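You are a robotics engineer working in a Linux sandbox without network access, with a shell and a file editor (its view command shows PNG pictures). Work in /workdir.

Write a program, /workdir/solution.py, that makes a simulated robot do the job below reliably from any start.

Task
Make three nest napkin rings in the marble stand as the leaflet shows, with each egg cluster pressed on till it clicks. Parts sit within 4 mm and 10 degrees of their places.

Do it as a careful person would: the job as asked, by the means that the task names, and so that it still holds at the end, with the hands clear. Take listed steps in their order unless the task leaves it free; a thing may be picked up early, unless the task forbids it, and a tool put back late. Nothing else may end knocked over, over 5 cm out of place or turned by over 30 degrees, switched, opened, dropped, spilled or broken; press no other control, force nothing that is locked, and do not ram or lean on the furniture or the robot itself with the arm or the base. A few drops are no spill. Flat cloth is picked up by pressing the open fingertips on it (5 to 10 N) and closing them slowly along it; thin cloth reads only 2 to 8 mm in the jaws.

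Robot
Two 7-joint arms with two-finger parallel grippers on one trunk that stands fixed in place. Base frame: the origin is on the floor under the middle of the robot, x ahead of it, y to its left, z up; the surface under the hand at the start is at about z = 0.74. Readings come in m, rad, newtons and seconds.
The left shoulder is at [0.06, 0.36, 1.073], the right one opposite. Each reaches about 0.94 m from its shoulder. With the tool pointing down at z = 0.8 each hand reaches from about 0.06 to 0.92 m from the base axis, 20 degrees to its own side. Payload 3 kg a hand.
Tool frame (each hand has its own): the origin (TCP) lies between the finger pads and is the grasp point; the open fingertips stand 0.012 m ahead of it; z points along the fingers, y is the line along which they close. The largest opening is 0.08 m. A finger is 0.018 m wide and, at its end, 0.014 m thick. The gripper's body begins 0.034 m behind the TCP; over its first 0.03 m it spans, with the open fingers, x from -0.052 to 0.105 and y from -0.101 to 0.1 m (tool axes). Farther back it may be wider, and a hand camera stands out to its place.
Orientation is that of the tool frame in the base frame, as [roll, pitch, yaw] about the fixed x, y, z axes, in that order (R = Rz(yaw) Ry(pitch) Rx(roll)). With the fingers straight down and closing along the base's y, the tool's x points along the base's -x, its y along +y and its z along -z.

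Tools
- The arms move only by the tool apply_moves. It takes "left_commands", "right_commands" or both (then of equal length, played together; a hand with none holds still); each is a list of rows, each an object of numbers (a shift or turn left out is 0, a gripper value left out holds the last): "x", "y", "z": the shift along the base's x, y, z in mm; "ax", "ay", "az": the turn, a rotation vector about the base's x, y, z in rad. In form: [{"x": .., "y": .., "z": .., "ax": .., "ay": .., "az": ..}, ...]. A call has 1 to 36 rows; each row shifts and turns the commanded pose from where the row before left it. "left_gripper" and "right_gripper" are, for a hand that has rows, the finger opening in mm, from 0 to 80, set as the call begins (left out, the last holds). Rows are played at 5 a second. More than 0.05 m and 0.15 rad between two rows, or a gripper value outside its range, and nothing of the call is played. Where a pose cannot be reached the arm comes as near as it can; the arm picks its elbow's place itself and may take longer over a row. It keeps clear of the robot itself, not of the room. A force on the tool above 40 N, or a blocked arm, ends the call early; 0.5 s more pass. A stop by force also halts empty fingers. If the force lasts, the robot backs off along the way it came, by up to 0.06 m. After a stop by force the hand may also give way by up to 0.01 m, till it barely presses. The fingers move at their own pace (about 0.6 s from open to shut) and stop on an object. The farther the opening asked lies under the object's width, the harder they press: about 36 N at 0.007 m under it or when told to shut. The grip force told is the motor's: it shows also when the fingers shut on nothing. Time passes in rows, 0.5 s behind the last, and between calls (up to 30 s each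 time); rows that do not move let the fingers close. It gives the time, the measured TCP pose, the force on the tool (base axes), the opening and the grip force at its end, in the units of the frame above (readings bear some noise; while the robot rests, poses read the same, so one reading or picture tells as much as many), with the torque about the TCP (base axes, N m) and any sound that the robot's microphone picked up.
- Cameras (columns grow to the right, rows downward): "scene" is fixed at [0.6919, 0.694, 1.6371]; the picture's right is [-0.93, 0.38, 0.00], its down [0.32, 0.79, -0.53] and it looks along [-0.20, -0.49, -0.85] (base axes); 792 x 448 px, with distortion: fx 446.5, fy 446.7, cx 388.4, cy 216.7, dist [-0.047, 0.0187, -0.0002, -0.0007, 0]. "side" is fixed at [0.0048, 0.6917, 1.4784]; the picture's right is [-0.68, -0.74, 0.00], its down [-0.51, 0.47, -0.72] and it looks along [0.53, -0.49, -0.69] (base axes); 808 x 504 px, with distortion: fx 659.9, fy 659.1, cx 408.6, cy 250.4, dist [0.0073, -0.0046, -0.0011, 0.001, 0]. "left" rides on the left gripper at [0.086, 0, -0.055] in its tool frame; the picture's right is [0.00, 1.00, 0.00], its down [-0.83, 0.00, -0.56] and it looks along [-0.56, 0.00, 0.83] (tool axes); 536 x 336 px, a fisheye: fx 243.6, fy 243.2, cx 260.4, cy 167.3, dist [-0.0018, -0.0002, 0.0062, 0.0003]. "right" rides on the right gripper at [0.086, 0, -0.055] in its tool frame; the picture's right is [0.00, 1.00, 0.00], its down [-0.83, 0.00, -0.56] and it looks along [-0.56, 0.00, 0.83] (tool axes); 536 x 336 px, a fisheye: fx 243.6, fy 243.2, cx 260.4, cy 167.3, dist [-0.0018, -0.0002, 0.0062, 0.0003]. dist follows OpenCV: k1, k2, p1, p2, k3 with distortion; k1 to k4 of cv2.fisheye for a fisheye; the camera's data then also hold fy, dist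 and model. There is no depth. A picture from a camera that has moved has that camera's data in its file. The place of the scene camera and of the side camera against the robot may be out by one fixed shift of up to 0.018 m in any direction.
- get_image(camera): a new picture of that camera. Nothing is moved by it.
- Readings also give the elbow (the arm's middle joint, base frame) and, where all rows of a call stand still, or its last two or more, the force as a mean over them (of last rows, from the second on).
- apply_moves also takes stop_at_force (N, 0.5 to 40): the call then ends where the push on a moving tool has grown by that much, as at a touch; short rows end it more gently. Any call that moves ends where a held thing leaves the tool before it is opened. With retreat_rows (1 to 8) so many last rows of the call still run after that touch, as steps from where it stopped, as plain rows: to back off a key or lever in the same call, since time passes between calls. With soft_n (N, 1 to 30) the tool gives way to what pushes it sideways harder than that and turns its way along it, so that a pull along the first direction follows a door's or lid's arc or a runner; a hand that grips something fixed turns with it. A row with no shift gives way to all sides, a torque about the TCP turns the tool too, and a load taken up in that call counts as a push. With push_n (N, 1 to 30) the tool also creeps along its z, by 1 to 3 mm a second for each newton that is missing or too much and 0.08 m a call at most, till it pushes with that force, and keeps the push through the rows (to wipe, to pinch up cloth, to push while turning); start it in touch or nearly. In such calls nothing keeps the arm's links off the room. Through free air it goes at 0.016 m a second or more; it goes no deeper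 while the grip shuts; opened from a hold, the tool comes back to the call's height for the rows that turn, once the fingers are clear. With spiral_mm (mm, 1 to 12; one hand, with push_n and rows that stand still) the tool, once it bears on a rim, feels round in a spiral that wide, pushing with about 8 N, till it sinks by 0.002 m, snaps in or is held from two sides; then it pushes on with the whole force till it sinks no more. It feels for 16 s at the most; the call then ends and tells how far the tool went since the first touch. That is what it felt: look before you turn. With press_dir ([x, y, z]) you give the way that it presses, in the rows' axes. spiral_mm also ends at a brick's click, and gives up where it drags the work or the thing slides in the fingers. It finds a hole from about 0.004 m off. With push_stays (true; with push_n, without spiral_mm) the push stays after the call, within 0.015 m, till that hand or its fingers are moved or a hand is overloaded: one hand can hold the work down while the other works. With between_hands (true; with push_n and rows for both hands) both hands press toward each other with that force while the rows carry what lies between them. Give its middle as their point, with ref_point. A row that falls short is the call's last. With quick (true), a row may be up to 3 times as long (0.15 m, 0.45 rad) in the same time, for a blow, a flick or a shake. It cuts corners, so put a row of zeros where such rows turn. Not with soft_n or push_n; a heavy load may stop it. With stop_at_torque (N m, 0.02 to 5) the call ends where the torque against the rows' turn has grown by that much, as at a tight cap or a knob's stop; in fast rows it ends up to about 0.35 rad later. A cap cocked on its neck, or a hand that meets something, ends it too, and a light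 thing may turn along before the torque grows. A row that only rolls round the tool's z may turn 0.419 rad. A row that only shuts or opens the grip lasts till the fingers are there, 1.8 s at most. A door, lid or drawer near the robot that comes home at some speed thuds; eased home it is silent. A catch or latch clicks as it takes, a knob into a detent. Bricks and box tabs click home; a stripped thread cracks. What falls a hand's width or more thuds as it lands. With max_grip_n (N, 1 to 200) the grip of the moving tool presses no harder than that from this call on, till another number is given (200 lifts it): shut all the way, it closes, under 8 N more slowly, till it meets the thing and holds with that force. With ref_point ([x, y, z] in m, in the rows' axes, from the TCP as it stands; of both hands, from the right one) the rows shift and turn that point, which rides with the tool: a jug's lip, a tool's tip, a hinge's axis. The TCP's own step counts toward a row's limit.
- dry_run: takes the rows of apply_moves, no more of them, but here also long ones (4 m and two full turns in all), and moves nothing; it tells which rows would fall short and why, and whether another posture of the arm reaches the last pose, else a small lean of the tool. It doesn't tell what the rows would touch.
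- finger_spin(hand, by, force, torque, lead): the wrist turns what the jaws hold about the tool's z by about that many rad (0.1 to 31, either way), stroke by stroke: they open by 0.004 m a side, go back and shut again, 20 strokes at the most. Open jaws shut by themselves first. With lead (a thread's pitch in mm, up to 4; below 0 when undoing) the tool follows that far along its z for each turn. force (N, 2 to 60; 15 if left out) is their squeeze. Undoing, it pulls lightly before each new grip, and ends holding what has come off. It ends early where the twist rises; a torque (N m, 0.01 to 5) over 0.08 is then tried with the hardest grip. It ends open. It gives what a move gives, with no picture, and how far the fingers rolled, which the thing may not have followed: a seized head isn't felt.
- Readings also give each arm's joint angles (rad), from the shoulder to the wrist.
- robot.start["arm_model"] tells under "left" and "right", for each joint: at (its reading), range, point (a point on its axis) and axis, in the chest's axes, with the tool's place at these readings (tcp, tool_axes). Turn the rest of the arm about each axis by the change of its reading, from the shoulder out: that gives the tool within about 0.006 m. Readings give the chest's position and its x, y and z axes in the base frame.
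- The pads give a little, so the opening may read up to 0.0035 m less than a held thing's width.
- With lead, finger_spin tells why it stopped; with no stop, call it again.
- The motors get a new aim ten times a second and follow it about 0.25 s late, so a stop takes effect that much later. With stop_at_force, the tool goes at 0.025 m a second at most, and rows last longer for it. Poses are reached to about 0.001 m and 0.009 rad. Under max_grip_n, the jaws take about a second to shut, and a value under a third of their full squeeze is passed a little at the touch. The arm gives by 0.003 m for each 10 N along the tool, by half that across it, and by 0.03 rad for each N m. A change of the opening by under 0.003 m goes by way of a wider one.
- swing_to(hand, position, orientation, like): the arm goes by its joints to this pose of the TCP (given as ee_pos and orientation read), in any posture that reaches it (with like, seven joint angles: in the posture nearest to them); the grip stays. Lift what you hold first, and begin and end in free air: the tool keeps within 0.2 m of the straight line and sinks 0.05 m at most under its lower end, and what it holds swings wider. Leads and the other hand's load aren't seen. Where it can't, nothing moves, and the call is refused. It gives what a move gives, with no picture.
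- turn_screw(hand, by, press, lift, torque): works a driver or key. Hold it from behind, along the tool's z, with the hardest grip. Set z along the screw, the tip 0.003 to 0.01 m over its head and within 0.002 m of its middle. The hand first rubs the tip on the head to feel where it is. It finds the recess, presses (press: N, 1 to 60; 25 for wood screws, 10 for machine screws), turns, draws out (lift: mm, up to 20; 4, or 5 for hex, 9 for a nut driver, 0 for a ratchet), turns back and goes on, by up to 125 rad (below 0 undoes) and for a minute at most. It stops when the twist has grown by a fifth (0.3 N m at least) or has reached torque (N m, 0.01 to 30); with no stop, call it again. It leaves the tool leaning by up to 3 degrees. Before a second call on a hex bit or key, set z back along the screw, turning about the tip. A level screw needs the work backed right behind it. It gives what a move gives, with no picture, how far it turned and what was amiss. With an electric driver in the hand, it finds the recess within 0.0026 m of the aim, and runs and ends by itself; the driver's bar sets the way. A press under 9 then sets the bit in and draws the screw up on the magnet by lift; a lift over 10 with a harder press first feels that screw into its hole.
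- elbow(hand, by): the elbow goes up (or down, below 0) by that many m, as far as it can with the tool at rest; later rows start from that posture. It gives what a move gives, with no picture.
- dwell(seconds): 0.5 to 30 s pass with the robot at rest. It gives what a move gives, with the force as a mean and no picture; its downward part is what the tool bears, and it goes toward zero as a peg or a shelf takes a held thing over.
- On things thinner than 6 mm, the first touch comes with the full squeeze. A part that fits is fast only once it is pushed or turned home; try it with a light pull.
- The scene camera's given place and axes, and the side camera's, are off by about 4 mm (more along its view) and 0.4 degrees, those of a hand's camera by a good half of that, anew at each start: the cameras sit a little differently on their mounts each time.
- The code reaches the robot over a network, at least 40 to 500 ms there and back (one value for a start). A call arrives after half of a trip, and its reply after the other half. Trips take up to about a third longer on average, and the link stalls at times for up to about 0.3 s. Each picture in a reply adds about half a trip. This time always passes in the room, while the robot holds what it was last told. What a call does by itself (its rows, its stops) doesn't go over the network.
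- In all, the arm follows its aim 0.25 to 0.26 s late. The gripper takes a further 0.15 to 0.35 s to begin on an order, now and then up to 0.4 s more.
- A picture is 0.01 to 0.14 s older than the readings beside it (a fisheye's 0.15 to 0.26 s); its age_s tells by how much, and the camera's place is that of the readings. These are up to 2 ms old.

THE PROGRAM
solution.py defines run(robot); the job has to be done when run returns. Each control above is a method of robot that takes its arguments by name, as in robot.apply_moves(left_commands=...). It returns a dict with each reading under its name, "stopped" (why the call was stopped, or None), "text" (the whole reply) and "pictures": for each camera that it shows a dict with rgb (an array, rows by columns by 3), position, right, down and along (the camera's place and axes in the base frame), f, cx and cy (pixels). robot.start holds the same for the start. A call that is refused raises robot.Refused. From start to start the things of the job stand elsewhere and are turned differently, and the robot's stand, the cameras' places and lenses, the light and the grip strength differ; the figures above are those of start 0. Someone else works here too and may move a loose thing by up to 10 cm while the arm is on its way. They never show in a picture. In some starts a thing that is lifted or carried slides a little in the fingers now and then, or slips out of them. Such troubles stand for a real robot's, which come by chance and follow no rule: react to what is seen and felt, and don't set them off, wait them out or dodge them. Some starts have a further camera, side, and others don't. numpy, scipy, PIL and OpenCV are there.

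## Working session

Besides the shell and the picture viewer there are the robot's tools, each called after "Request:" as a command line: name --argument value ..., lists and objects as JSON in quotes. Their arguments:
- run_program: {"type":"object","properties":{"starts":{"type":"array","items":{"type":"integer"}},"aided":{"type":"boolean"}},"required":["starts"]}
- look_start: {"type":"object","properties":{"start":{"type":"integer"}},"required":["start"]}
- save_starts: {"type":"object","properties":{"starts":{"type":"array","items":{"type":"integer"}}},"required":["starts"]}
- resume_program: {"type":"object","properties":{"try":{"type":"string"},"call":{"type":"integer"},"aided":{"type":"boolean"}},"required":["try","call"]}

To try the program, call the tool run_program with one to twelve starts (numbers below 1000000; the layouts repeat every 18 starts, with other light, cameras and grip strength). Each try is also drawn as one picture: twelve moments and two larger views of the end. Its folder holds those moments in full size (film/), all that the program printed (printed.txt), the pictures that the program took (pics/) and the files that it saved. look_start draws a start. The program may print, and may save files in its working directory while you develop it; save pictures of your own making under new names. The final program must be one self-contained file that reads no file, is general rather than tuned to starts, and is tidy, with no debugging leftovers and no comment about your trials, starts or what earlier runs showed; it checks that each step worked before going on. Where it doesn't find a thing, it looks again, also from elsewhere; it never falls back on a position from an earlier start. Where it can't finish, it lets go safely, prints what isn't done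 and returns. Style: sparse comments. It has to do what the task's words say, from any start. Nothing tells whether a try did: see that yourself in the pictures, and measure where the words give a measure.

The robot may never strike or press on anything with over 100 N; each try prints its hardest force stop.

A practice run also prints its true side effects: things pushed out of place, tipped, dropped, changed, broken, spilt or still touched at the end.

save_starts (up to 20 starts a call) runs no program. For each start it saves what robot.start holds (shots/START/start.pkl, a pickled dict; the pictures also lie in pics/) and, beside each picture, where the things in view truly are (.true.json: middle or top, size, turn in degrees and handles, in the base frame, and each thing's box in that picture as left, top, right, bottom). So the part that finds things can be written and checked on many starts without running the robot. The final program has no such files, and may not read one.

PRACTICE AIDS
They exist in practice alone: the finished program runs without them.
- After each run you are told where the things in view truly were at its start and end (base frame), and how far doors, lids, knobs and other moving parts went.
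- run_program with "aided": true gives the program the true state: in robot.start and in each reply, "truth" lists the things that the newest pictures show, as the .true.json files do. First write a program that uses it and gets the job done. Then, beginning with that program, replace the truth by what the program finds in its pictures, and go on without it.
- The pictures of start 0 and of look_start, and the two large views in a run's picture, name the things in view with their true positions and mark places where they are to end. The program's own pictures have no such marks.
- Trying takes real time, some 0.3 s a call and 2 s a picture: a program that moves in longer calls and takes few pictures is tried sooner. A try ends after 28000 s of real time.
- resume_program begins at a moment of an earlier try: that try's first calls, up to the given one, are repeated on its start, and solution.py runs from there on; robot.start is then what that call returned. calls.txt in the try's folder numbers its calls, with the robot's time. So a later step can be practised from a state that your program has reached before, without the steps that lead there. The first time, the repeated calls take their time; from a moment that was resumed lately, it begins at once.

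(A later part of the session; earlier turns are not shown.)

```bash
cd /workdir; mkdir -p tmp; cat > tmp/m1.py <<'E'
import pickle, json, numpy as np, cv2
ims=[]
for i in range(18):
    s=pickle.load(open(f'shots/{i}/start.pkl','rb'))
    print(i, list(s['pictures'].keys()), 'L',s['left_ee_pos'],s['left_orientation'],'R',s['right_ee_pos'], s['chest position'], s['arm_model']['left']['point'][0])
    for c,p in s['pictures'].items(): print('    ',c,p['rgb'].shape,p['position'],p['along'],p['f'],p['model'])
    th={}
    for c in s['pictures']:
        for t in json.load(open(f'shots/{i}/pics/000_{c}.true.json'))['things']:
            th[(t['name'],tuple(t['centre']))]=t
    for k in sorted(th): print('       ',k,th[k]['size'],th[k]['yaw'],th[k]['foot_top_z'])
    im=cv2.resize(s['pictures']['scene']['rgb'][:,:,::-1],(660,374)); cv2.putText(im,str(i),(5,25),0,1,(0,255,255),2)
    ims.append(im)
for k in range(2):
    cv2.imwrite(f'tmp/scenes{k}.png',np.vstack([np.hstack(ims[k*9+r*3:k*9+r*3+3]) for r in range(3)]))
E
python3 tmp/m1.py
```

```text
0 ['scene', 'right', 'left', 'side'] L [0.3983, 0.3337, 1.0576] [-3.141, 0.0, 3.141] R [0.5677, -0.1289, 1.0369] [0.0001, 0.0, 1.073] [0.06, 0.36, 0.0]
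     scene (448, 792, 3) [0.6919 0.694  1.6371] [-0.199  -0.4864 -0.8508] 446.5 radial
     right (336, 536, 3) [ 0.4829 -0.1301  1.0914] [ 5.617e-01  3.000e-04 -8.273e-01] 243.6 fisheye
     left (336, 536, 3) [0.3123 0.3338 1.1129] [ 0.5616  0.     -0.8275] 243.6 fisheye
     side (504, 808, 3) [0.0048 0.6917 1.4784] [ 0.5309 -0.4859 -0.6943] 659.9 radial
        ('egg cluster', (0.647, 0.111, 0.753)) [0.03, 0.031, 0.026] -12.0 [0.74, 0.766]
        ('egg cluster', (0.676, 0.204, 0.753)) [0.03, 0.031, 0.026] -158.0 [0.74, 0.766]
        ('egg cluster', (0.736, 0.133, 0.753)) [0.03, 0.031, 0.026] 28.0 [0.74, 0.766]
        ('fern sprig', (0.52, 0.528, 0.744)) [0.023, 0.094, 0.009] -172.0 [0.74, 0.749]
        ('fern sprig', (0.663, 0.3, 0.744)) [0.023, 0.094, 0.009] 143.0 [0.74, 0.749]
        ('fern sprig', (0.725, 0.41, 0.744)) [0.023, 0.094, 0.009] 49.0 [0.74, 0.749]
        ('marble stand', (0.423, 0.309, 0.751)) [0.3, 0.064, 0.023] -20.0 [0.74, 0.763]
        ('steel hoop', (0.395, 0.51, 0.773)) [0.048, 0.022, 0.066] 62.0 [0.74, 0.806]
        ('steel hoop', (0.58, 0.541, 0.773)) [0.048, 0.022, 0.066] 88.0 [0.74, 0.806]
        ('steel hoop', (0.641, 0.519, 0.773)) [0.048, 0.022, 0.066] 144.0 [0.74, 0.806]
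        ('twig nest', (0.533, 0.185, 0.747)) [0.051, 0.051, 0.014] -91.0 [0.74, 0.754]
        ('twig nest', (0.586, -0.046, 0.747)) [0.051, 0.051, 0.014] 136.0 [0.74, 0.754]
        ('twig nest', (0.737, -0.125, 0.747)) [0.051, 0.051, 0.014] 158.0 [0.74, 0.754]
1 ['scene', 'right', 'left', 'side'] L [0.5525, 0.2234, 1.0527] [3.142, 0.0, -3.141] R [0.5106, -0.2061, 1.0327] [-0.0, -0.0001, 1.073] [0.06, 0.36, 0.0]
     scene (448, 792, 3) [ 0.9577 -0.5021  1.5311] [-0.3346  0.577  -0.7451] 531.6 radial
     right (336, 536, 3) [ 0.4241 -0.2055  1.087 ] [ 5.623e-01 -2.000e-04 -8.269e-01] 243.6 fisheye
     left (336, 536, 3) [0.4672 0.2233 1.1079] [ 5.626e-01 -2.000e-04 -8.268e-01] 243.6 fisheye
     side (504, 808, 3) [0.4289 0.2312 1.8177] [ 0.2459 -0.1274 -0.9609] 676.9 radial
        ('egg cluster', (0.515, 0.007, 0.753)) [0.03, 0.031, 0.026] 121.0 [0.74, 0.766]
        ('egg cluster', (0.805, -0.12, 0.753)) [0.03, 0.031, 0.026] -64.0 [0.74, 0.766]
        ('egg cluster', (0.814, -0.028, 0.753)) [0.03, 0.031, 0.026] -59.0 [0.74, 0.766]
        ('fern sprig', (0.641, 0.47, 0.744)) [0.023, 0.094, 0.009] -100.0 [0.74, 0.749]
        ('fern sprig', (0.805, 0.466, 0.744)) [0.023, 0.094, 0.009] 98.0 [0.74, 0.749]
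        ('fern sprig', (0.825, 0.354, 0.744)) [0.023, 0.094, 0.009] 123.0 [0.74, 0.749]
        ('marble stand', (0.707, 0.064, 0.751)) [0.3, 0.064, 0.023] -101.0 [0.74, 0.763]
        ('steel hoop', (0.572, 0.391, 0.773)) [0.048, 0.022, 0.066] 65.0 [0.74, 0.806]
        ('steel hoop', (0.583, 0.185, 0.773)) [0.048, 0.022, 0.066] -83.0 [0.74, 0.806]
        ('steel hoop', (0.815, 0.051, 0.773)) [0.048, 0.022, 0.066] 48.0 [0.74, 0.806]
        ('twig nest', (0.592, 0.061, 0.747)) [0.051, 0.051, 0.014] -6.0 [0.74, 0.754]
        ('twig nest', (0.594, -0.053, 0.747)) [0.051, 0.051, 0.014] -52.0 [0.74, 0.754]
        ('twig nest', (0.67, -0.262, 0.747)) [0.051, 0.051, 0.014] -127.0 [0.74, 0.754]
2 ['scene', 'right', 'left', 'side'] L [0.4826, 0.347, 1.0203] [-3.141, 0.0, -3.142] R [0.6019, -0.175, 1.0782] [0.0001, -0.0003, 1.0729] [0.06, 0.36, 0.0]
     scene (448, 792, 3) [ 0.8598 -0.4747  1.4256] [-0.4345  0.6323 -0.6414] 583.0 radial
     right (336, 536, 3) [ 0.5167 -0.1762  1.1326] [ 5.625e-01  2.000e-04 -8.268e-01] 243.6 fisheye
     left (336, 536, 3) [0.3969 0.347  1.0758] [ 5.627e-01  1.000e-04 -8.266e-01] 243.6 fisheye
     side (504, 808, 3) [0.1979 0.0599 2.1272] [ 0.2281  0.061  -0.9717] 676.9 radial
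        ('egg cluster', (0.464, 0.124, 0.753)) [0.03, 0.031, 0.026] -58.0 [0.74, 0.766]
        ('egg cluster', (0.634, 0.008, 0.753)) [0.03, 0.031, 0.026] 56.0 [0.74, 0.766]
        ('egg cluster', (0.69, 0.282, 0.753)) [0.03, 0.031, 0.026] -172.0 [0.74, 0.766]
        ('fern sprig', (0.355, 0.358, 0.744)) [0.023, 0.094, 0.009] 165.0 [0.74, 0.749]
        ('fern sprig', (0.444, 0.241, 0.744)) [0.023, 0.094, 0.009] -71.0 [0.74, 0.749]
        ('fern sprig', (0.718, 0.461, 0.744)) [0.023, 0.094, 0.009] -99.0 [0.74, 0.749]
        ('marble stand', (0.578, 0.223, 0.751)) [0.3, 0.064, 0.023] 104.0 [0.74, 0.763]
        ('steel hoop', (0.539, 0.421, 0.773)) [0.048, 0.022, 0.066] -116.0 [0.74, 0.806]
        ('steel hoop', (0.604, 0.552, 0.773)) [0.048, 0.022, 0.066] 67.0 [0.74, 0.806]
        ('steel hoop', (0.743, 0.252, 0.773)) [0.048, 0.022, 0.066] -98.0 [0.74, 0.806]
        ('twig nest', (0.469, -0.18, 0.747)) [0.051, 0.051, 0.014] 42.0 [0.74, 0.754]
        ('twig nest', (0.522, -0.025, 0.747)) [0.051, 0.051, 0.014] -99.0 [0.74, 0.754]
        ('twig nest', (0.738, 0.157, 0.747)) [0.051, 0.051, 0.014] -29.0 [0.74, 0.754]
3 ['scene', 'right', 'left', 'side'] L [0.493, 0.1686, 1.0025] [-3.142, 0.0, 3.141] R [0.5639, -0.256, 1.0141] [-0.0, 0.0002, 1.0728] [0.06, 0.36, 0.0]
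     scene (448, 792, 3) [ 0.8539 -0.7091  1.7857] [-0.2607  0.5734 -0.7767] 583.0 radial
     right (336, 536, 3) [ 0.479  -0.2566  1.0686] [ 5.621e-01 -5.000e-04 -8.270e-01] 243.6 fisheye
     left (336, 536, 3) [0.4073 0.1688 1.0577] [ 5.623e-01 -6.000e-04 -8.269e-01] 243.6 fisheye
     side (504, 808, 3) [ 0.2441 -0.0647  2.1255] [ 0.2042  0.1046 -0.9733] 676.9 radial
        ('egg cluster', (0.662, -0.095, 0.753)) [0.03, 0.031, 0.026] 85.0 [0.74, 0.766]
        ('egg cluster', (0.664, -0.023, 0.753)) [0.03, 0.031, 0.026] -84.0 [0.74, 0.766]
        ('egg cluster', (0.74, -0.185, 0.753)) [0.03, 0.031, 0.026] -18.0 [0.74, 0.766]
        ('fern sprig', (0.484, 0.43, 0.744)) [0.023, 0.094, 0.009] 175.0 [0.74, 0.749]
        ('fern sprig', (0.534, 0.307, 0.744)) [0.023, 0.094, 0.009] -62.0 [0.74, 0.749]
        ('fern sprig', (0.681, 0.458, 0.744)) [0.023, 0.094, 0.009] 142.0 [0.74, 0.749]
        ('marble stand', (0.589, 0.057, 0.751)) [0.3, 0.064, 0.023] -87.0 [0.74, 0.763]
        ('steel hoop', (0.387, 0.172, 0.773)) [0.048, 0.022, 0.066] 176.0 [0.74, 0.806]
        ('steel hoop', (0.417, 0.038, 0.773)) [0.048, 0.022, 0.066] -105.0 [0.74, 0.806]
        ('steel hoop', (0.747, 0.074, 0.773)) [0.048, 0.022, 0.066] 37.0 [0.74, 0.806]
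        ('twig nest', (0.464, -0.1, 0.747)) [0.051, 0.051, 0.014] -34.0 [0.74, 0.754]
        ('twig nest', (0.486, 0.094, 0.747)) [0.051, 0.051, 0.014] 106.0 [0.74, 0.754]
        ('twig nest', (0.61, -0.191, 0.747)) [0.051, 0.051, 0.014] 141.0 [0.74, 0.754]
4 ['scene', 'right', 'left', 'side'] L [0.6467, 0.2092, 1.0119] [-3.141, 0.0, 3.141] R [0.6115, -0.2866, 1.0889] [0.0, 0.0, 1.0731] [0.06, 0.36, 0.0]
     scene (448, 792, 3) [ 0.9318 -0.3479  1.6074] [-0.2942  0.4444 -0.8461] 468.3 radial
     right (336, 536, 3) [ 0.525  -0.2868  1.1436] [ 5.646e-01 -7.000e-04 -8.254e-01] 243.6 fisheye
     left (336, 536, 3) [0.5609 0.2093 1.0673] [ 5.642e-01 -7.000e-04 -8.256e-01] 243.6 fisheye
     side (504, 808, 3) [0.4121 0.1577 1.807 ] [ 0.1943 -0.0974 -0.9761] 676.9 radial
        ('egg cluster', (0.423, -0.064, 0.753)) [0.03, 0.031, 0.026] 117.0 [0.74, 0.766]
        ('egg cluster', (0.689, -0.287, 0.753)) [0.03, 0.031, 0.026] 160.0 [0.74, 0.766]
        ('egg cluster', (0.88, -0.166, 0.753)) [0.03, 0.031, 0.026] 123.0 [0.74, 0.766]
        ('fern sprig', (0.569, 0.518, 0.744)) [0.023, 0.094, 0.009] -165.0 [0.74, 0.749]
        ('fern sprig', (0.722, 0.427, 0.744)) [0.023, 0.094, 0.009] 28.0 [0.74, 0.749]
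        ('fern sprig', (0.803, 0.427, 0.744)) [0.023, 0.094, 0.009] 4.0 [0.74, 0.749]
        ('leaflet', (0.945, 0.141, 0.873)) [0.42, 0.193, 0.265] -92.0 [0.74, 1.005]
        ('marble stand', (0.604, 0.135, 0.751)) [0.3, 0.064, 0.023] 11.0 [0.74, 0.763]
        ('steel hoop', (0.471, -0.003, 0.773)) [0.048, 0.022, 0.066] 28.0 [0.74, 0.806]
        ('steel hoop', (0.56, 0.243, 0.773)) [0.048, 0.022, 0.066] 149.0 [0.74, 0.806]
        ('steel hoop', (0.758, 0.335, 0.773)) [0.048, 0.022, 0.066] -160.0 [0.74, 0.806]
        ('twig nest', (0.528, -0.193, 0.747)) [0.051, 0.051, 0.014] 51.0 [0.74, 0.754]
        ('twig nest', (0.605, 0.011, 0.747)) [0.051, 0.051, 0.014] -99.0 [0.74, 0.754]
        ('twig nest', (0.772, -0.051, 0.747)) [0.051, 0.051, 0.014] -127.0 [0.74, 0.754]
5 ['scene', 'right', 'left', 'side'] L [0.6473, 0.2147, 1.0016] [-3.141, 0.0, -3.142] R [0.509, -0.2597, 0.9942] [0.0001, 0.0001, 1.0729] [0.06, 0.36, 0.0]
     scene (448, 792, 3) [ 0.7068 -0.6186  1.4699] [-0.2011  0.6495 -0.7333] 483.1 radial
     right (336, 536, 3) [ 0.4247 -0.2595  1.0488] [ 5.631e-01  6.000e-04 -8.264e-01] 243.6 fisheye
     left (336, 536, 3) [0.5604 0.2146 1.0562] [ 5.633e-01  6.000e-04 -8.262e-01] 243.6 fisheye
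     side (504, 808, 3) [0.2201 0.1029 2.1223] [ 0.2865 -0.0298 -0.9576] 676.9 radial
        ('egg cluster', (0.512, -0.213, 0.753)) [0.03, 0.031, 0.026] 8.0 [0.74, 0.766]
        ('egg cluster', (0.533, -0.076, 0.753)) [0.03, 0.031, 0.026] 85.0 [0.74, 0.766]
        ('egg cluster', (0.697, 0.072, 0.753)) [0.03, 0.031, 0.026] -16.0 [0.74, 0.766]
        ('fern sprig', (0.588, 0.327, 0.744)) [0.023, 0.094, 0.009] 165.0 [0.74, 0.749]
        ('fern sprig', (0.622, 0.474, 0.744)) [0.023, 0.094, 0.009] 134.0 [0.74, 0.749]
        ('fern sprig', (0.745, 0.421, 0.744)) [0.023, 0.094, 0.009] 0.0 [0.74, 0.749]
        ('leaflet', (0.901, 0.17, 0.873)) [0.42, 0.193, 0.265] -91.0 [0.74, 1.005]
        ('marble stand', (0.601, 0.101, 0.751)) [0.3, 0.064, 0.023] -90.0 [0.74, 0.763]
        ('steel hoop', (0.454, 0.248, 0.773)) [0.048, 0.022, 0.066] 129.0 [0.74, 0.806]
        ('steel hoop', (0.529, 0.07, 0.773)) [0.048, 0.022, 0.066] 66.0 [0.74, 0.806]
        ('steel hoop', (0.7, 0.385, 0.773)) [0.048, 0.022, 0.066] 82.0 [0.74, 0.806]
        ('twig nest', (0.614, -0.308, 0.747)) [0.051, 0.051, 0.014] -26.0 [0.74, 0.754]
        ('twig nest', (0.654, -0.181, 0.747)) [0.051, 0.051, 0.014] 81.0 [0.74, 0.754]
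        ('twig nest', (0.694, 0.221, 0.747)) [0.051, 0.051, 0.014] -82.0 [0.74, 0.754]
6 ['scene', 'right', 'left', 'side'] L [0.6074, 0.2366, 1.0312] [-3.142, 0.0, -3.141] R [0.5176, -0.2633, 1.0269] [-0.0, 0.0001, 1.073] [0.06, 0.36, 0.0]
     scene (448, 792, 3) [ 0.8177 -0.4113  1.5821] [-0.3127  0.4332 -0.8453] 478.1 radial
     right (336, 536, 3) [ 0.4311 -0.2635  1.0813] [ 0.5631  0.     -0.8264] 243.6 fisheye
     left (336, 536, 3) [0.5219 0.2367 1.0863] [ 0.5633 -0.     -0.8263] 243.6 fisheye
     side (504, 808, 3) [-0.0757 -0.7769  2.1592] [ 0.3871  0.4814 -0.7864] 676.9 radial
        ('egg cluster', (0.503, -0.253, 0.753)) [0.03, 0.031, 0.026] 99.0 [0.74, 0.766]
        ('egg cluster', (0.675, -0.116, 0.753)) [0.03, 0.031, 0.026] -180.0 [0.74, 0.766]
        ('egg cluster', (0.743, -0.243, 0.753)) [0.03, 0.031, 0.026] -14.0 [0.74, 0.766]
        ('fern sprig', (0.396, 0.257, 0.744)) [0.023, 0.094, 0.009] -73.0 [0.74, 0.749]
        ('fern sprig', (0.508, 0.178, 0.744)) [0.023, 0.094, 0.009] -172.0 [0.74, 0.749]
        ('fern sprig', (0.642, 0.398, 0.744)) [0.023, 0.094, 0.009] 101.0 [0.74, 0.749]
        ('leaflet', (0.898, 0.08, 0.873)) [0.42, 0.193, 0.265] -90.0 [0.74, 1.005]
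        ('marble stand', (0.624, 0.121, 0.751)) [0.3, 0.064, 0.023] -87.0 [0.74, 0.763]
        ('steel hoop', (0.479, 0.416, 0.773)) [0.048, 0.022, 0.066] 147.0 [0.74, 0.806]
        ('steel hoop', (0.545, 0.341, 0.773)) [0.048, 0.022, 0.066] -172.0 [0.74, 0.806]
        ('steel hoop', (0.727, 0.005, 0.773)) [0.048, 0.022, 0.066] -106.0 [0.74, 0.806]
        ('twig nest', (0.508, 0.058, 0.747)) [0.051, 0.051, 0.014] -4.0 [0.74, 0.754]
        ('twig nest', (0.597, -0.283, 0.747)) [0.051, 0.051, 0.014] -125.0 [0.74, 0.754]
        ('twig nest', (0.603, -0.133, 0.747)) [0.051, 0.051, 0.014] -90.0 [0.74, 0.754]
7 ['scene', 'right', 'left', 'side'] L [0.5708, 0.3691, 1.0006] [3.141, 0.0, -3.141] R [0.6741, -0.1331, 1.0787] [-0.0, 0.0, 1.0729] [0.06, 0.36, 0.0]
     scene (448, 792, 3) [ 0.8402 -0.2874  1.6726] [-0.2131  0.3995 -0.8916] 433.9 radial
     right (336, 536, 3) [ 0.5872 -0.1329  1.1333] [ 5.625e-01 -6.000e-04 -8.268e-01] 243.6 fisheye
     left (336, 536, 3) [0.4854 0.3692 1.0557] [ 5.621e-01 -8.000e-04 -8.270e-01] 243.6 fisheye
     side (504, 808, 3) [0.1831 0.1088 1.7679] [ 3.409e-01 -4.000e-04 -9.401e-01] 580.9 radial
        ('egg cluster', (0.691, -0.154, 0.753)) [0.03, 0.031, 0.026] 90.0 [0.74, 0.766]
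        ('egg cluster', (0.71, -0.082, 0.753)) [0.03, 0.031, 0.026] -76.0 [0.74, 0.766]
        ('egg cluster', (0.866, -0.175, 0.753)) [0.03, 0.031, 0.026] 48.0 [0.74, 0.766]
        ('fern sprig', (0.384, 0.366, 0.744)) [0.023, 0.094, 0.009] -84.0 [0.74, 0.749]
        ('fern sprig', (0.713, 0.454, 0.744)) [0.023, 0.094, 0.009] 139.0 [0.74, 0.749]
        ('fern sprig', (0.756, 0.185, 0.744)) [0.023, 0.094, 0.009] 113.0 [0.74, 0.749]
        ('leaflet', (0.928, 0.162, 0.873)) [0.42, 0.193, 0.265] -91.0 [0.74, 1.005]
        ('marble stand', (0.585, 0.18, 0.751)) [0.3, 0.064, 0.023] -78.0 [0.74, 0.763]
        ('steel hoop', (0.441, 0.149, 0.773)) [0.048, 0.022, 0.066] 165.0 [0.74, 0.806]
        ('steel hoop', (0.577, 0.383, 0.773)) [0.048, 0.022, 0.066] 151.0 [0.74, 0.806]
        ('steel hoop', (0.694, 0.051, 0.773)) [0.048, 0.022, 0.066] -96.0 [0.74, 0.806]
        ('twig nest', (0.443, 0.212, 0.747)) [0.051, 0.051, 0.014] 97.0 [0.74, 0.754]
        ('twig nest', (0.452, 0.065, 0.747)) [0.051, 0.051, 0.014] 33.0 [0.74, 0.754]
        ('twig nest', (0.794, -0.111, 0.747)) [0.051, 0.051, 0.014] -177.0 [0.74, 0.754]
8 ['scene', 'right', 'left', 'side'] L [0.5987, 0.2866, 0.987] [3.142, 0.0, 3.141] R [0.5368, -0.2534, 1.0055] [0.0001, 0.0001, 1.0727] [0.06, 0.36, 0.0]
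     scene (448, 792, 3) [ 0.8883 -0.4248  1.4286] [-0.3681  0.5794 -0.7272] 542.8 radial
     right (336, 536, 3) [ 0.4516 -0.2525  1.0603] [ 0.5619 -0.0009 -0.8271] 243.6 fisheye
     left (336, 536, 3) [0.5129 0.2867 1.0422] [ 0.5619 -0.001  -0.8272] 243.6 fisheye
     side (504, 808, 3) [ 0.1046 -0.0532  1.9547] [ 0.3928  0.0886 -0.9154] 676.9 radial
        ('egg cluster', (0.419, -0.147, 0.753)) [0.03, 0.031, 0.026] -157.0 [0.74, 0.766]
        ('egg cluster', (0.48, -0.217, 0.753)) [0.03, 0.031, 0.026] 52.0 [0.74, 0.766]
        ('egg cluster', (0.734, -0.07, 0.753)) [0.03, 0.031, 0.026] -136.0 [0.74, 0.766]
        ('fern sprig', (0.41, 0.257, 0.744)) [0.023, 0.094, 0.009] 109.0 [0.74, 0.749]
        ('fern sprig', (0.476, 0.092, 0.744)) [0.023, 0.094, 0.009] 129.0 [0.74, 0.749]
        ('fern sprig', (0.527, 0.228, 0.744)) [0.023, 0.094, 0.009] 90.0 [0.74, 0.749]
        ('leaflet', (0.917, 0.062, 0.873)) [0.42, 0.193, 0.265] -90.0 [0.74, 1.005]
        ('marble stand', (0.605, 0.05, 0.751)) [0.3, 0.064, 0.023] -90.0 [0.74, 0.763]
        ('steel hoop', (0.614, 0.341, 0.773)) [0.048, 0.022, 0.066] 23.0 [0.74, 0.806]
        ('steel hoop', (0.69, 0.28, 0.773)) [0.048, 0.022, 0.066] 178.0 [0.74, 0.806]
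< truncated lines 164-174 >
... 0.031, 0.026] -9.0 [0.74, 0.766]
        ('egg cluster', (0.653, 0.012, 0.753)) [0.03, 0.031, 0.026] 173.0 [0.74, 0.766]
        ('egg cluster', (0.742, 0.174, 0.753)) [0.03, 0.031, 0.026] 79.0 [0.74, 0.766]
        ('fern sprig', (0.415, 0.428, 0.744)) [0.023, 0.094, 0.009] 160.0 [0.74, 0.749]
        ('fern sprig', (0.43, 0.307, 0.744)) [0.023, 0.094, 0.009] -119.0 [0.74, 0.749]
        ('fern sprig', (0.513, 0.103, 0.744)) [0.023, 0.094, 0.009] -137.0 [0.74, 0.749]
        ('leaflet', (0.897, 0.203, 0.873)) [0.42, 0.193, 0.265] -95.0 [0.74, 1.005]
        ('marble stand', (0.59, 0.35, 0.751)) [0.3, 0.064, 0.023] 88.0 [0.74, 0.763]
        ('steel hoop', (0.623, 0.146, 0.773)) [0.048, 0.022, 0.066] -60.0 [0.74, 0.806]
        ('steel hoop', (0.67, 0.279, 0.773)) [0.048, 0.022, 0.066] -69.0 [0.74, 0.806]
        ('steel hoop', (0.751, 0.342, 0.773)) [0.048, 0.022, 0.066] 81.0 [0.74, 0.806]
        ('twig nest', (0.447, -0.044, 0.747)) [0.051, 0.051, 0.014] -21.0 [0.74, 0.754]
        ('twig nest', (0.726, 0.028, 0.747)) [0.051, 0.051, 0.014] -106.0 [0.74, 0.754]
        ('twig nest', (0.732, -0.112, 0.747)) [0.051, 0.051, 0.014] 53.0 [0.74, 0.754]
10 ['scene', 'right', 'left', 'side'] L [0.5645, 0.2811, 0.9945] [3.141, 0.0, -3.141] R [0.605, -0.2466, 1.0409] [-0.0001, 0.0002, 1.0728] [0.06, 0.36, 0.0]
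     scene (448, 792, 3) [ 0.8426 -0.5736  1.3576] [-0.2377  0.7671 -0.5959] 510.3 radial
     right (336, 536, 3) [ 0.5191 -0.2451  1.0952] [ 5.639e-01 -5.000e-04 -8.258e-01] 243.6 fisheye
     left (336, 536, 3) [0.4788 0.2809 1.0499] [ 5.640e-01 -4.000e-04 -8.258e-01] 243.6 fisheye
     side (504, 808, 3) [ 0.1229 -0.533   1.1476] [ 0.5829  0.7439 -0.327 ] 676.9 radial
        ('egg cluster', (0.552, -0.044, 0.753)) [0.03, 0.031, 0.026] 146.0 [0.74, 0.766]
        ('egg cluster', (0.612, -0.189, 0.753)) [0.03, 0.031, 0.026] 95.0 [0.74, 0.766]
        ('egg cluster', (0.646, -0.013, 0.753)) [0.03, 0.031, 0.026] 156.0 [0.74, 0.766]
        ('fern sprig', (0.481, 0.186, 0.744)) [0.023, 0.094, 0.009] -35.0 [0.74, 0.749]
        ('fern sprig', (0.519, 0.423, 0.744)) [0.023, 0.094, 0.009] 35.0 [0.74, 0.749]
        ('fern sprig', (0.711, 0.369, 0.744)) [0.023, 0.094, 0.009] -54.0 [0.74, 0.749]
        ('leaflet', (0.905, 0.256, 0.873)) [0.42, 0.193, 0.265] -91.0 [0.74, 1.005]
        ('marble stand', (0.605, 0.2, 0.751)) [0.3, 0.064, 0.023] -90.0 [0.74, 0.763]
        ('steel hoop', (0.451, 0.329, 0.773)) [0.048, 0.022, 0.066] -10.0 [0.74, 0.806]
        ('steel hoop', (0.707, 0.162, 0.773)) [0.048, 0.022, 0.066] 36.0 [0.74, 0.806]
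        ('steel hoop', (0.762, 0.505, 0.773)) [0.048, 0.022, 0.066] 77.0 [0.74, 0.806]
        ('twig nest', (0.711, 0.034, 0.747)) [0.051, 0.051, 0.014] 79.0 [0.74, 0.754]
        ('twig nest', (0.733, 0.267, 0.747)) [0.051, 0.051, 0.014] -152.0 [0.74, 0.754]
        ('twig nest', (0.847, -0.116, 0.747)) [0.051, 0.051, 0.014] 29.0 [0.74, 0.754]
11 ['scene', 'right', 'left', 'side'] L [0.5054, 0.1724, 1.0065] [3.141, 0.0, -3.141] R [0.4752, -0.2221, 1.0809] [-0.0002, 0.0, 1.0731] [0.06, 0.36, 0.0]
     scene (448, 792, 3) [ 0.8217 -0.4228  1.5524] [-0.3763  0.5173 -0.7686] 486.6 radial
     right (336, 536, 3) [ 0.3906 -0.2213  1.1356] [ 5.627e-01 -7.000e-04 -8.267e-01] 243.6 fisheye
     left (336, 536, 3) [0.4197 0.1723 1.0618] [ 0.5631 -0.0009 -0.8264] 243.6 fisheye
     side (504, 808, 3) [0.3503 0.0711 1.8248] [ 0.1389  0.0239 -0.99  ] 511.9 radial
        ('egg cluster', (0.353, 0.029, 0.753)) [0.03, 0.031, 0.026] 159.0 [0.74, 0.766]
        ('egg cluster', (0.487, -0.064, 0.753)) [0.03, 0.031, 0.026] -43.0 [0.74, 0.766]
        ('egg cluster', (0.61, -0.03, 0.753)) [0.03, 0.031, 0.026] -137.0 [0.74, 0.766]
        ('fern sprig', (0.358, 0.344, 0.744)) [0.023, 0.094, 0.009] -150.0 [0.74, 0.749]
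        ('fern sprig', (0.594, 0.4, 0.744)) [0.023, 0.094, 0.009] 129.0 [0.74, 0.749]
        ('fern sprig', (0.606, 0.54, 0.744)) [0.023, 0.094, 0.009] 113.0 [0.74, 0.749]
        ('leaflet', (0.887, 0.252, 0.873)) [0.42, 0.193, 0.265] -90.0 [0.74, 1.005]
        ('marble stand', (0.481, 0.198, 0.751)) [0.3, 0.064, 0.023] 167.0 [0.74, 0.763]
        ('steel hoop', (0.506, 0.463, 0.773)) [0.048, 0.022, 0.066] 66.0 [0.74, 0.806]
        ('steel hoop', (0.58, 0.08, 0.773)) [0.048, 0.022, 0.066] -109.0 [0.74, 0.806]
        ('steel hoop', (0.708, 0.304, 0.773)) [0.048, 0.022, 0.066] -132.0 [0.74, 0.806]
        ('twig nest', (0.452, -0.223, 0.747)) [0.051, 0.051, 0.014] 89.0 [0.74, 0.754]
        ('twig nest', (0.596, -0.214, 0.747)) [0.051, 0.051, 0.014] 9.0 [0.74, 0.754]
        ('twig nest', (0.735, -0.058, 0.747)) [0.051, 0.051, 0.014] -17.0 [0.74, 0.754]
12 ['scene', 'right', 'left', 'side'] L [0.482, 0.1847, 1.0345] [3.142, 0.0, -3.141] R [0.5215, -0.1723, 1.0299] [0.0001, 0.0, 1.0728] [0.06, 0.36, 0.0]
     scene (448, 792, 3) [ 0.9669 -0.4214  1.427 ] [-0.3797  0.5993 -0.7047] 495.8 radial
     right (336, 536, 3) [ 0.4356 -0.1711  1.0847] [ 0.562  -0.0022 -0.8272] 243.6 fisheye
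     left (336, 536, 3) [0.3964 0.1845 1.0896] [ 0.5617 -0.0024 -0.8274] 243.6 fisheye
     side (504, 808, 3) [ 0.3882 -0.0777  1.7214] [ 0.236   0.1114 -0.9653] 426.7 radial
        ('egg cluster', (0.483, 0.046, 0.753)) [0.03, 0.031, 0.026] 118.0 [0.74, 0.766]
        ('egg cluster', (0.738, -0.002, 0.753)) [0.03, 0.031, 0.026] -76.0 [0.74, 0.766]
        ('egg cluster', (0.779, 0.163, 0.753)) [0.03, 0.031, 0.026] -177.0 [0.74, 0.766]
        ('fern sprig', (0.4, 0.436, 0.744)) [0.023, 0.094, 0.009] -50.0 [0.74, 0.749]
        ('fern sprig', (0.505, 0.32, 0.744)) [0.023, 0.094, 0.009] -88.0 [0.74, 0.749]
        ('fern sprig', (0.674, 0.425, 0.744)) [0.023, 0.094, 0.009] 104.0 [0.74, 0.749]
        ('marble stand', (0.649, 0.195, 0.751)) [0.3, 0.064, 0.023] -88.0 [0.74, 0.763]
        ('steel hoop', (0.473, 0.152, 0.773)) [0.048, 0.022, 0.066] -49.0 [0.74, 0.806]
        ('steel hoop', (0.785, 0.317, 0.773)) [0.048, 0.022, 0.066] 56.0 [0.74, 0.806]
        ('steel hoop', (0.795, 0.226, 0.773)) [0.048, 0.022, 0.066] -93.0 [0.74, 0.806]
        ('twig nest', (0.515, -0.141, 0.747)) [0.051, 0.051, 0.014] -79.0 [0.74, 0.754]
        ('twig nest', (0.735, -0.176, 0.747)) [0.051, 0.051, 0.014] 90.0 [0.74, 0.754]
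        ('twig nest', (0.82, -0.003, 0.747)) [0.051, 0.051, 0.014] 96.0 [0.74, 0.754]
13 ['scene', 'right', 'left', 'side'] L [0.4564, 0.2426, 1.0431] [3.141, 0.0, -3.141] R [0.5785, -0.1906, 1.0709] [-0.0, 0.0002, 1.073] [0.06, 0.36, 0.0]
     scene (448, 792, 3) [ 0.3426 -0.6074  1.4167] [ 0.0789  0.764  -0.6404] 583.0 radial
     right (336, 536, 3) [ 0.4919 -0.19    1.1253] [ 5.620e-01 -3.000e-04 -8.272e-01] 243.6 fisheye
     left (336, 536, 3) [0.371  0.2425 1.0981] [ 5.619e-01 -4.000e-04 -8.272e-01] 243.6 fisheye
     side (504, 808, 3) [0.0984 0.4639 2.1515] [ 0.2945 -0.2174 -0.9306] 676.9 radial
        ('egg cluster', (0.622, -0.038, 0.753)) [0.03, 0.031, 0.026] 167.0 [0.74, 0.766]
        ('egg cluster', (0.666, 0.041, 0.753)) [0.03, 0.031, 0.026] 144.0 [0.74, 0.766]
        ('egg cluster', (0.724, -0.142, 0.753)) [0.03, 0.031, 0.026] -157.0 [0.74, 0.766]
        ('fern sprig', (0.371, 0.467, 0.744)) [0.023, 0.094, 0.009] -126.0 [0.74, 0.749]
        ('fern sprig', (0.557, 0.398, 0.744)) [0.023, 0.094, 0.009] 112.0 [0.74, 0.749]
        ('fern sprig', (0.709, 0.56, 0.744)) [0.023, 0.094, 0.009] -125.0 [0.74, 0.749]
        ('marble stand', (0.615, 0.206, 0.751)) [0.3, 0.064, 0.023] 169.0 [0.74, 0.763]
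        ('steel hoop', (0.561, 0.307, 0.773)) [0.048, 0.022, 0.066] 9.0 [0.74, 0.806]
        ('steel hoop', (0.576, 0.031, 0.773)) [0.048, 0.022, 0.066] -62.0 [0.74, 0.806]
        ('steel hoop', (0.755, 0.414, 0.773)) [0.048, 0.022, 0.066] -123.0 [0.74, 0.806]
        ('twig nest', (0.353, -0.037, 0.747)) [0.051, 0.051, 0.014] 38.0 [0.74, 0.754]
        ('twig nest', (0.586, -0.136, 0.747)) [0.051, 0.051, 0.014] -152.0 [0.74, 0.754]
        ('twig nest', (0.75, 0.011, 0.747)) [0.051, 0.051, 0.014] -102.0 [0.74, 0.754]
14 ['scene', 'right', 'left', 'side'] L [0.6182, 0.1709, 0.9921] [3.141, 0.0, -3.141] R [0.4924, -0.291, 1.0001] [-0.0, -0.0001, 1.0731] [0.06, 0.36, 0.0]
     scene (448, 792, 3) [ 0.7953 -0.6819  1.4161] [-0.3553  0.6562 -0.6657] 506.1 radial
     right (336, 536, 3) [ 0.4075 -0.2903  1.0548] [ 5.626e-01 -1.000e-04 -8.268e-01] 243.6 fisheye
     left (336, 536, 3) [0.5323 0.1707 1.0469] [ 5.627e-01 -3.000e-04 -8.267e-01] 243.6 fisheye
     side (504, 808, 3) [ 0.1083 -1.1309  1.1243] [ 0.3509  0.9084 -0.2275] 676.9 radial
        ('egg cluster', (0.51, -0.09, 0.753)) [0.03, 0.031, 0.026] -23.0 [0.74, 0.766]
        ('egg cluster', (0.646, -0.342, 0.753)) [0.03, 0.031, 0.026] 158.0 [0.74, 0.766]
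        ('egg cluster', (0.876, -0.159, 0.753)) [0.03, 0.031, 0.026] 83.0 [0.74, 0.766]
        ('fern sprig', (0.355, 0.211, 0.744)) [0.023, 0.094, 0.009] 125.0 [0.74, 0.749]
        ('fern sprig', (0.389, 0.423, 0.744)) [0.023, 0.094, 0.009] -126.0 [0.74, 0.749]
        ('fern sprig', (0.621, 0.431, 0.744)) [0.023, 0.094, 0.009] 98.0 [0.74, 0.749]
        ('leaflet', (0.856, 0.205, 0.873)) [0.42, 0.193, 0.265] -91.0 [0.74, 1.005]
        ('marble stand', (0.621, 0.056, 0.751)) [0.3, 0.064, 0.023] -96.0 [0.74, 0.763]
        ('steel hoop', (0.446, 0.091, 0.773)) [0.048, 0.022, 0.066] 166.0 [0.74, 0.806]
        ('steel hoop', (0.606, 0.286, 0.773)) [0.048, 0.022, 0.066] -128.0 [0.74, 0.806]
        ('steel hoop', (0.712, 0.192, 0.773)) [0.048, 0.022, 0.066] 74.0 [0.74, 0.806]
        ('twig nest', (0.422, -0.278, 0.747)) [0.051, 0.051, 0.014] -144.0 [0.74, 0.754]
        ('twig nest', (0.524, 0.162, 0.747)) [0.051, 0.051, 0.014] 146.0 [0.74, 0.754]
        ('twig nest', (0.641, -0.164, 0.747)) [0.051, 0.051, 0.014] -22.0 [0.74, 0.754]
15 ['scene', 'right', 'left', 'side'] L [0.5202, 0.3864, 1.0122] [3.141, 0.0, -3.141] R [0.4834, -0.0403, 1.009] [-0.0001, -0.0001, 1.0728] [0.06, 0.36, 0.0]
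     scene (448, 792, 3) [ 0.9009 -0.4294  1.358 ] [-0.3519  0.7174 -0.6013] 522.1 radial
     right (336, 536, 3) [ 0.397  -0.0413  1.0635] [ 5.623e-01  1.000e-04 -8.270e-01] 243.6 fisheye
     left (336, 536, 3) [0.4345 0.3866 1.0672] [ 5.620e-01 -3.000e-04 -8.271e-01] 243.6 fisheye
     side (504, 808, 3) [ 0.3587 -0.2412  1.6687] [ 0.1512  0.4792 -0.8646] 641.1 radial
        ('egg cluster', (0.385, 0.139, 0.753)) [0.03, 0.031, 0.026] 85.0 [0.74, 0.766]
        ('egg cluster', (0.71, 0.268, 0.753)) [0.03, 0.031, 0.026] -53.0 [0.74, 0.766]
        ('egg cluster', (0.778, -0.002, 0.753)) [0.03, 0.031, 0.026] -23.0 [0.74, 0.766]
        ('fern sprig', (0.704, 0.641, 0.744)) [0.023, 0.094, 0.009] -82.0 [0.74, 0.749]
        ('fern sprig', (0.729, 0.463, 0.744)) [0.023, 0.094, 0.009] 159.0 [0.74, 0.749]
        ('fern sprig', (0.731, 0.366, 0.744)) [0.023, 0.094, 0.009] -87.0 [0.74, 0.749]
        ('leaflet', (0.897, 0.282, 0.873)) [0.42, 0.193, 0.265] -89.0 [0.74, 1.005]
        ('marble stand', (0.586, 0.279, 0.751)) [0.3, 0.064, 0.023] -74.0 [0.74, 0.763]
        ('steel hoop', (0.419, 0.276, 0.773)) [0.048, 0.022, 0.066] 88.0 [0.74, 0.806]
        ('steel hoop', (0.458, 0.545, 0.773)) [0.048, 0.022, 0.066] -41.0 [0.74, 0.806]
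        ('steel hoop', (0.662, 0.537, 0.773)) [0.048, 0.022, 0.066] 57.0 [0.74, 0.806]
        ('twig nest', (0.458, 0.199, 0.747)) [0.051, 0.051, 0.014] -169.0 [0.74, 0.754]
        ('twig nest', (0.655, -0.072, 0.747)) [0.051, 0.051, 0.014] -29.0 [0.74, 0.754]
        ('twig nest', (0.707, 0.068, 0.747)) [0.051, 0.051, 0.014] 62.0 [0.74, 0.754]
16 ['scene', 'right', 'left', 'side'] L [0.6263, 0.2792, 1.0708] [3.141, 0.0, 3.141] R [0.4922, -0.2167, 1.0114] [0.0001, 0.0002, 1.0729] [0.06, 0.36, 0.0]
     scene (448, 792, 3) [ 0.8816 -0.4649  1.3842] [-0.3725  0.6621 -0.6503] 509.1 radial
     right (336, 536, 3) [ 0.4052 -0.2159  1.066 ] [ 5.626e-01 -3.000e-04 -8.268e-01] 243.6 fisheye
     left (336, 536, 3) [0.541  0.279  1.1263] [ 5.625e-01 -3.000e-04 -8.268e-01] 243.6 fisheye
     side (504, 808, 3) [0.3544 0.0695 1.8278] [ 0.2038  0.0559 -0.9774] 369.9 radial
        ('egg cluster', (0.499, 0.025, 0.753)) [0.03, 0.031, 0.026] 38.0 [0.74, 0.766]
        ('egg cluster', (0.634, -0.062, 0.753)) [0.03, 0.031, 0.026] -104.0 [0.74, 0.766]
        ('egg cluster', (0.656, -0.169, 0.753)) [0.03, 0.031, 0.026] -3.0 [0.74, 0.766]
        ('fern sprig', (0.527, 0.614, 0.744)) [0.023, 0.094, 0.009] -161.0 [0.74, 0.749]
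        ('fern sprig', (0.545, 0.284, 0.744)) [0.023, 0.094, 0.009] 61.0 [0.74, 0.749]
        ('fern sprig', (0.69, 0.441, 0.744)) [0.023, 0.094, 0.009] -104.0 [0.74, 0.749]
        ('leaflet', (0.906, 0.144, 0.873)) [0.42, 0.193, 0.265] -93.0 [0.74, 1.005]
        ('marble stand', (0.498, 0.13, 0.751)) [0.3, 0.064, 0.023] 0.0 [0.74, 0.763]
        ('steel hoop', (0.586, 0.398, 0.773)) [0.048, 0.022, 0.066] 41.0 [0.74, 0.806]
        ('steel hoop', (0.713, 0.37, 0.773)) [0.048, 0.022, 0.066] -23.0 [0.74, 0.806]
        ('steel hoop', (0.725, 0.594, 0.773)) [0.048, 0.022, 0.066] -83.0 [0.74, 0.806]
        ('twig nest', (0.375, -0.047, 0.747)) [0.051, 0.051, 0.014] 167.0 [0.74, 0.754]
        ('twig nest', (0.69, 0.215, 0.747)) [0.051, 0.051, 0.014] 8.0 [0.74, 0.754]
        ('twig nest', (0.707, -0.03, 0.747)) [0.051, 0.051, 0.014] 152.0 [0.74, 0.754]
17 ['scene', 'right', 'left', 'side'] L [0.5836, 0.3343, 1.0567] [-3.141, 0.0, -3.141] R [0.6421, -0.2549, 1.0] [-0.0, 0.0002, 1.073] [0.06, 0.36, 0.0]
     scene (448, 792, 3) [0.9702 0.5449 1.6688] [-0.3291 -0.3694 -0.8691] 363.6 radial
     right (336, 536, 3) [ 0.5559 -0.256   1.0546] [ 0.5621  0.0015 -0.8271] 243.6 fisheye
     left (336, 536, 3) [0.4982 0.3344 1.1119] [ 0.5615  0.0014 -0.8275] 243.6 fisheye
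     side (504, 808, 3) [ 0.3482 -0.3015  1.6687] [ 0.2341  0.4226 -0.8755] 539.1 radial
        ('bud vase', (1.02, -0.31, 0.815)) [0.069, 0.069, 0.15] -70.0 [0.74, 0.89]
        ('egg cluster', (0.695, -0.135, 0.753)) [0.03, 0.031, 0.026] 36.0 [0.74, 0.766]
        ('egg cluster', (0.77, 0.062, 0.753)) [0.03, 0.031, 0.026] -169.0 [0.74, 0.766]
        ('egg cluster', (0.807, -0.041, 0.753)) [0.03, 0.031, 0.026] -17.0 [0.74, 0.766]
        ('fern sprig', (0.559, 0.233, 0.744)) [0.023, 0.094, 0.009] -79.0 [0.74, 0.749]
        ('fern sprig', (0.605, 0.526, 0.744)) [0.023, 0.094, 0.009] 74.0 [0.74, 0.749]
        ('fern sprig', (0.773, 0.299, 0.744)) [0.023, 0.094, 0.009] -164.0 [0.74, 0.749]
        ('marble stand', (0.667, 0.194, 0.751)) [0.3, 0.064, 0.023] -91.0 [0.74, 0.763]
        ('steel hoop', (0.71, 0.602, 0.773)) [0.048, 0.022, 0.066] -29.0 [0.74, 0.806]
        ('steel hoop', (0.731, 0.396, 0.773)) [0.048, 0.022, 0.066] 153.0 [0.74, 0.806]
        ('steel hoop', (0.855, 0.528, 0.773)) [0.048, 0.022, 0.066] -78.0 [0.74, 0.806]
        ('twig nest', (0.528, 0.082, 0.747)) [0.051, 0.051, 0.014] -119.0 [0.74, 0.754]
        ('twig nest', (0.586, -0.176, 0.747)) [0.051, 0.051, 0.014] -61.0 [0.74, 0.754]
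        ('twig nest', (0.633, -0.02, 0.747)) [0.051, 0.051, 0.014] -4.0 [0.74, 0.754]
```

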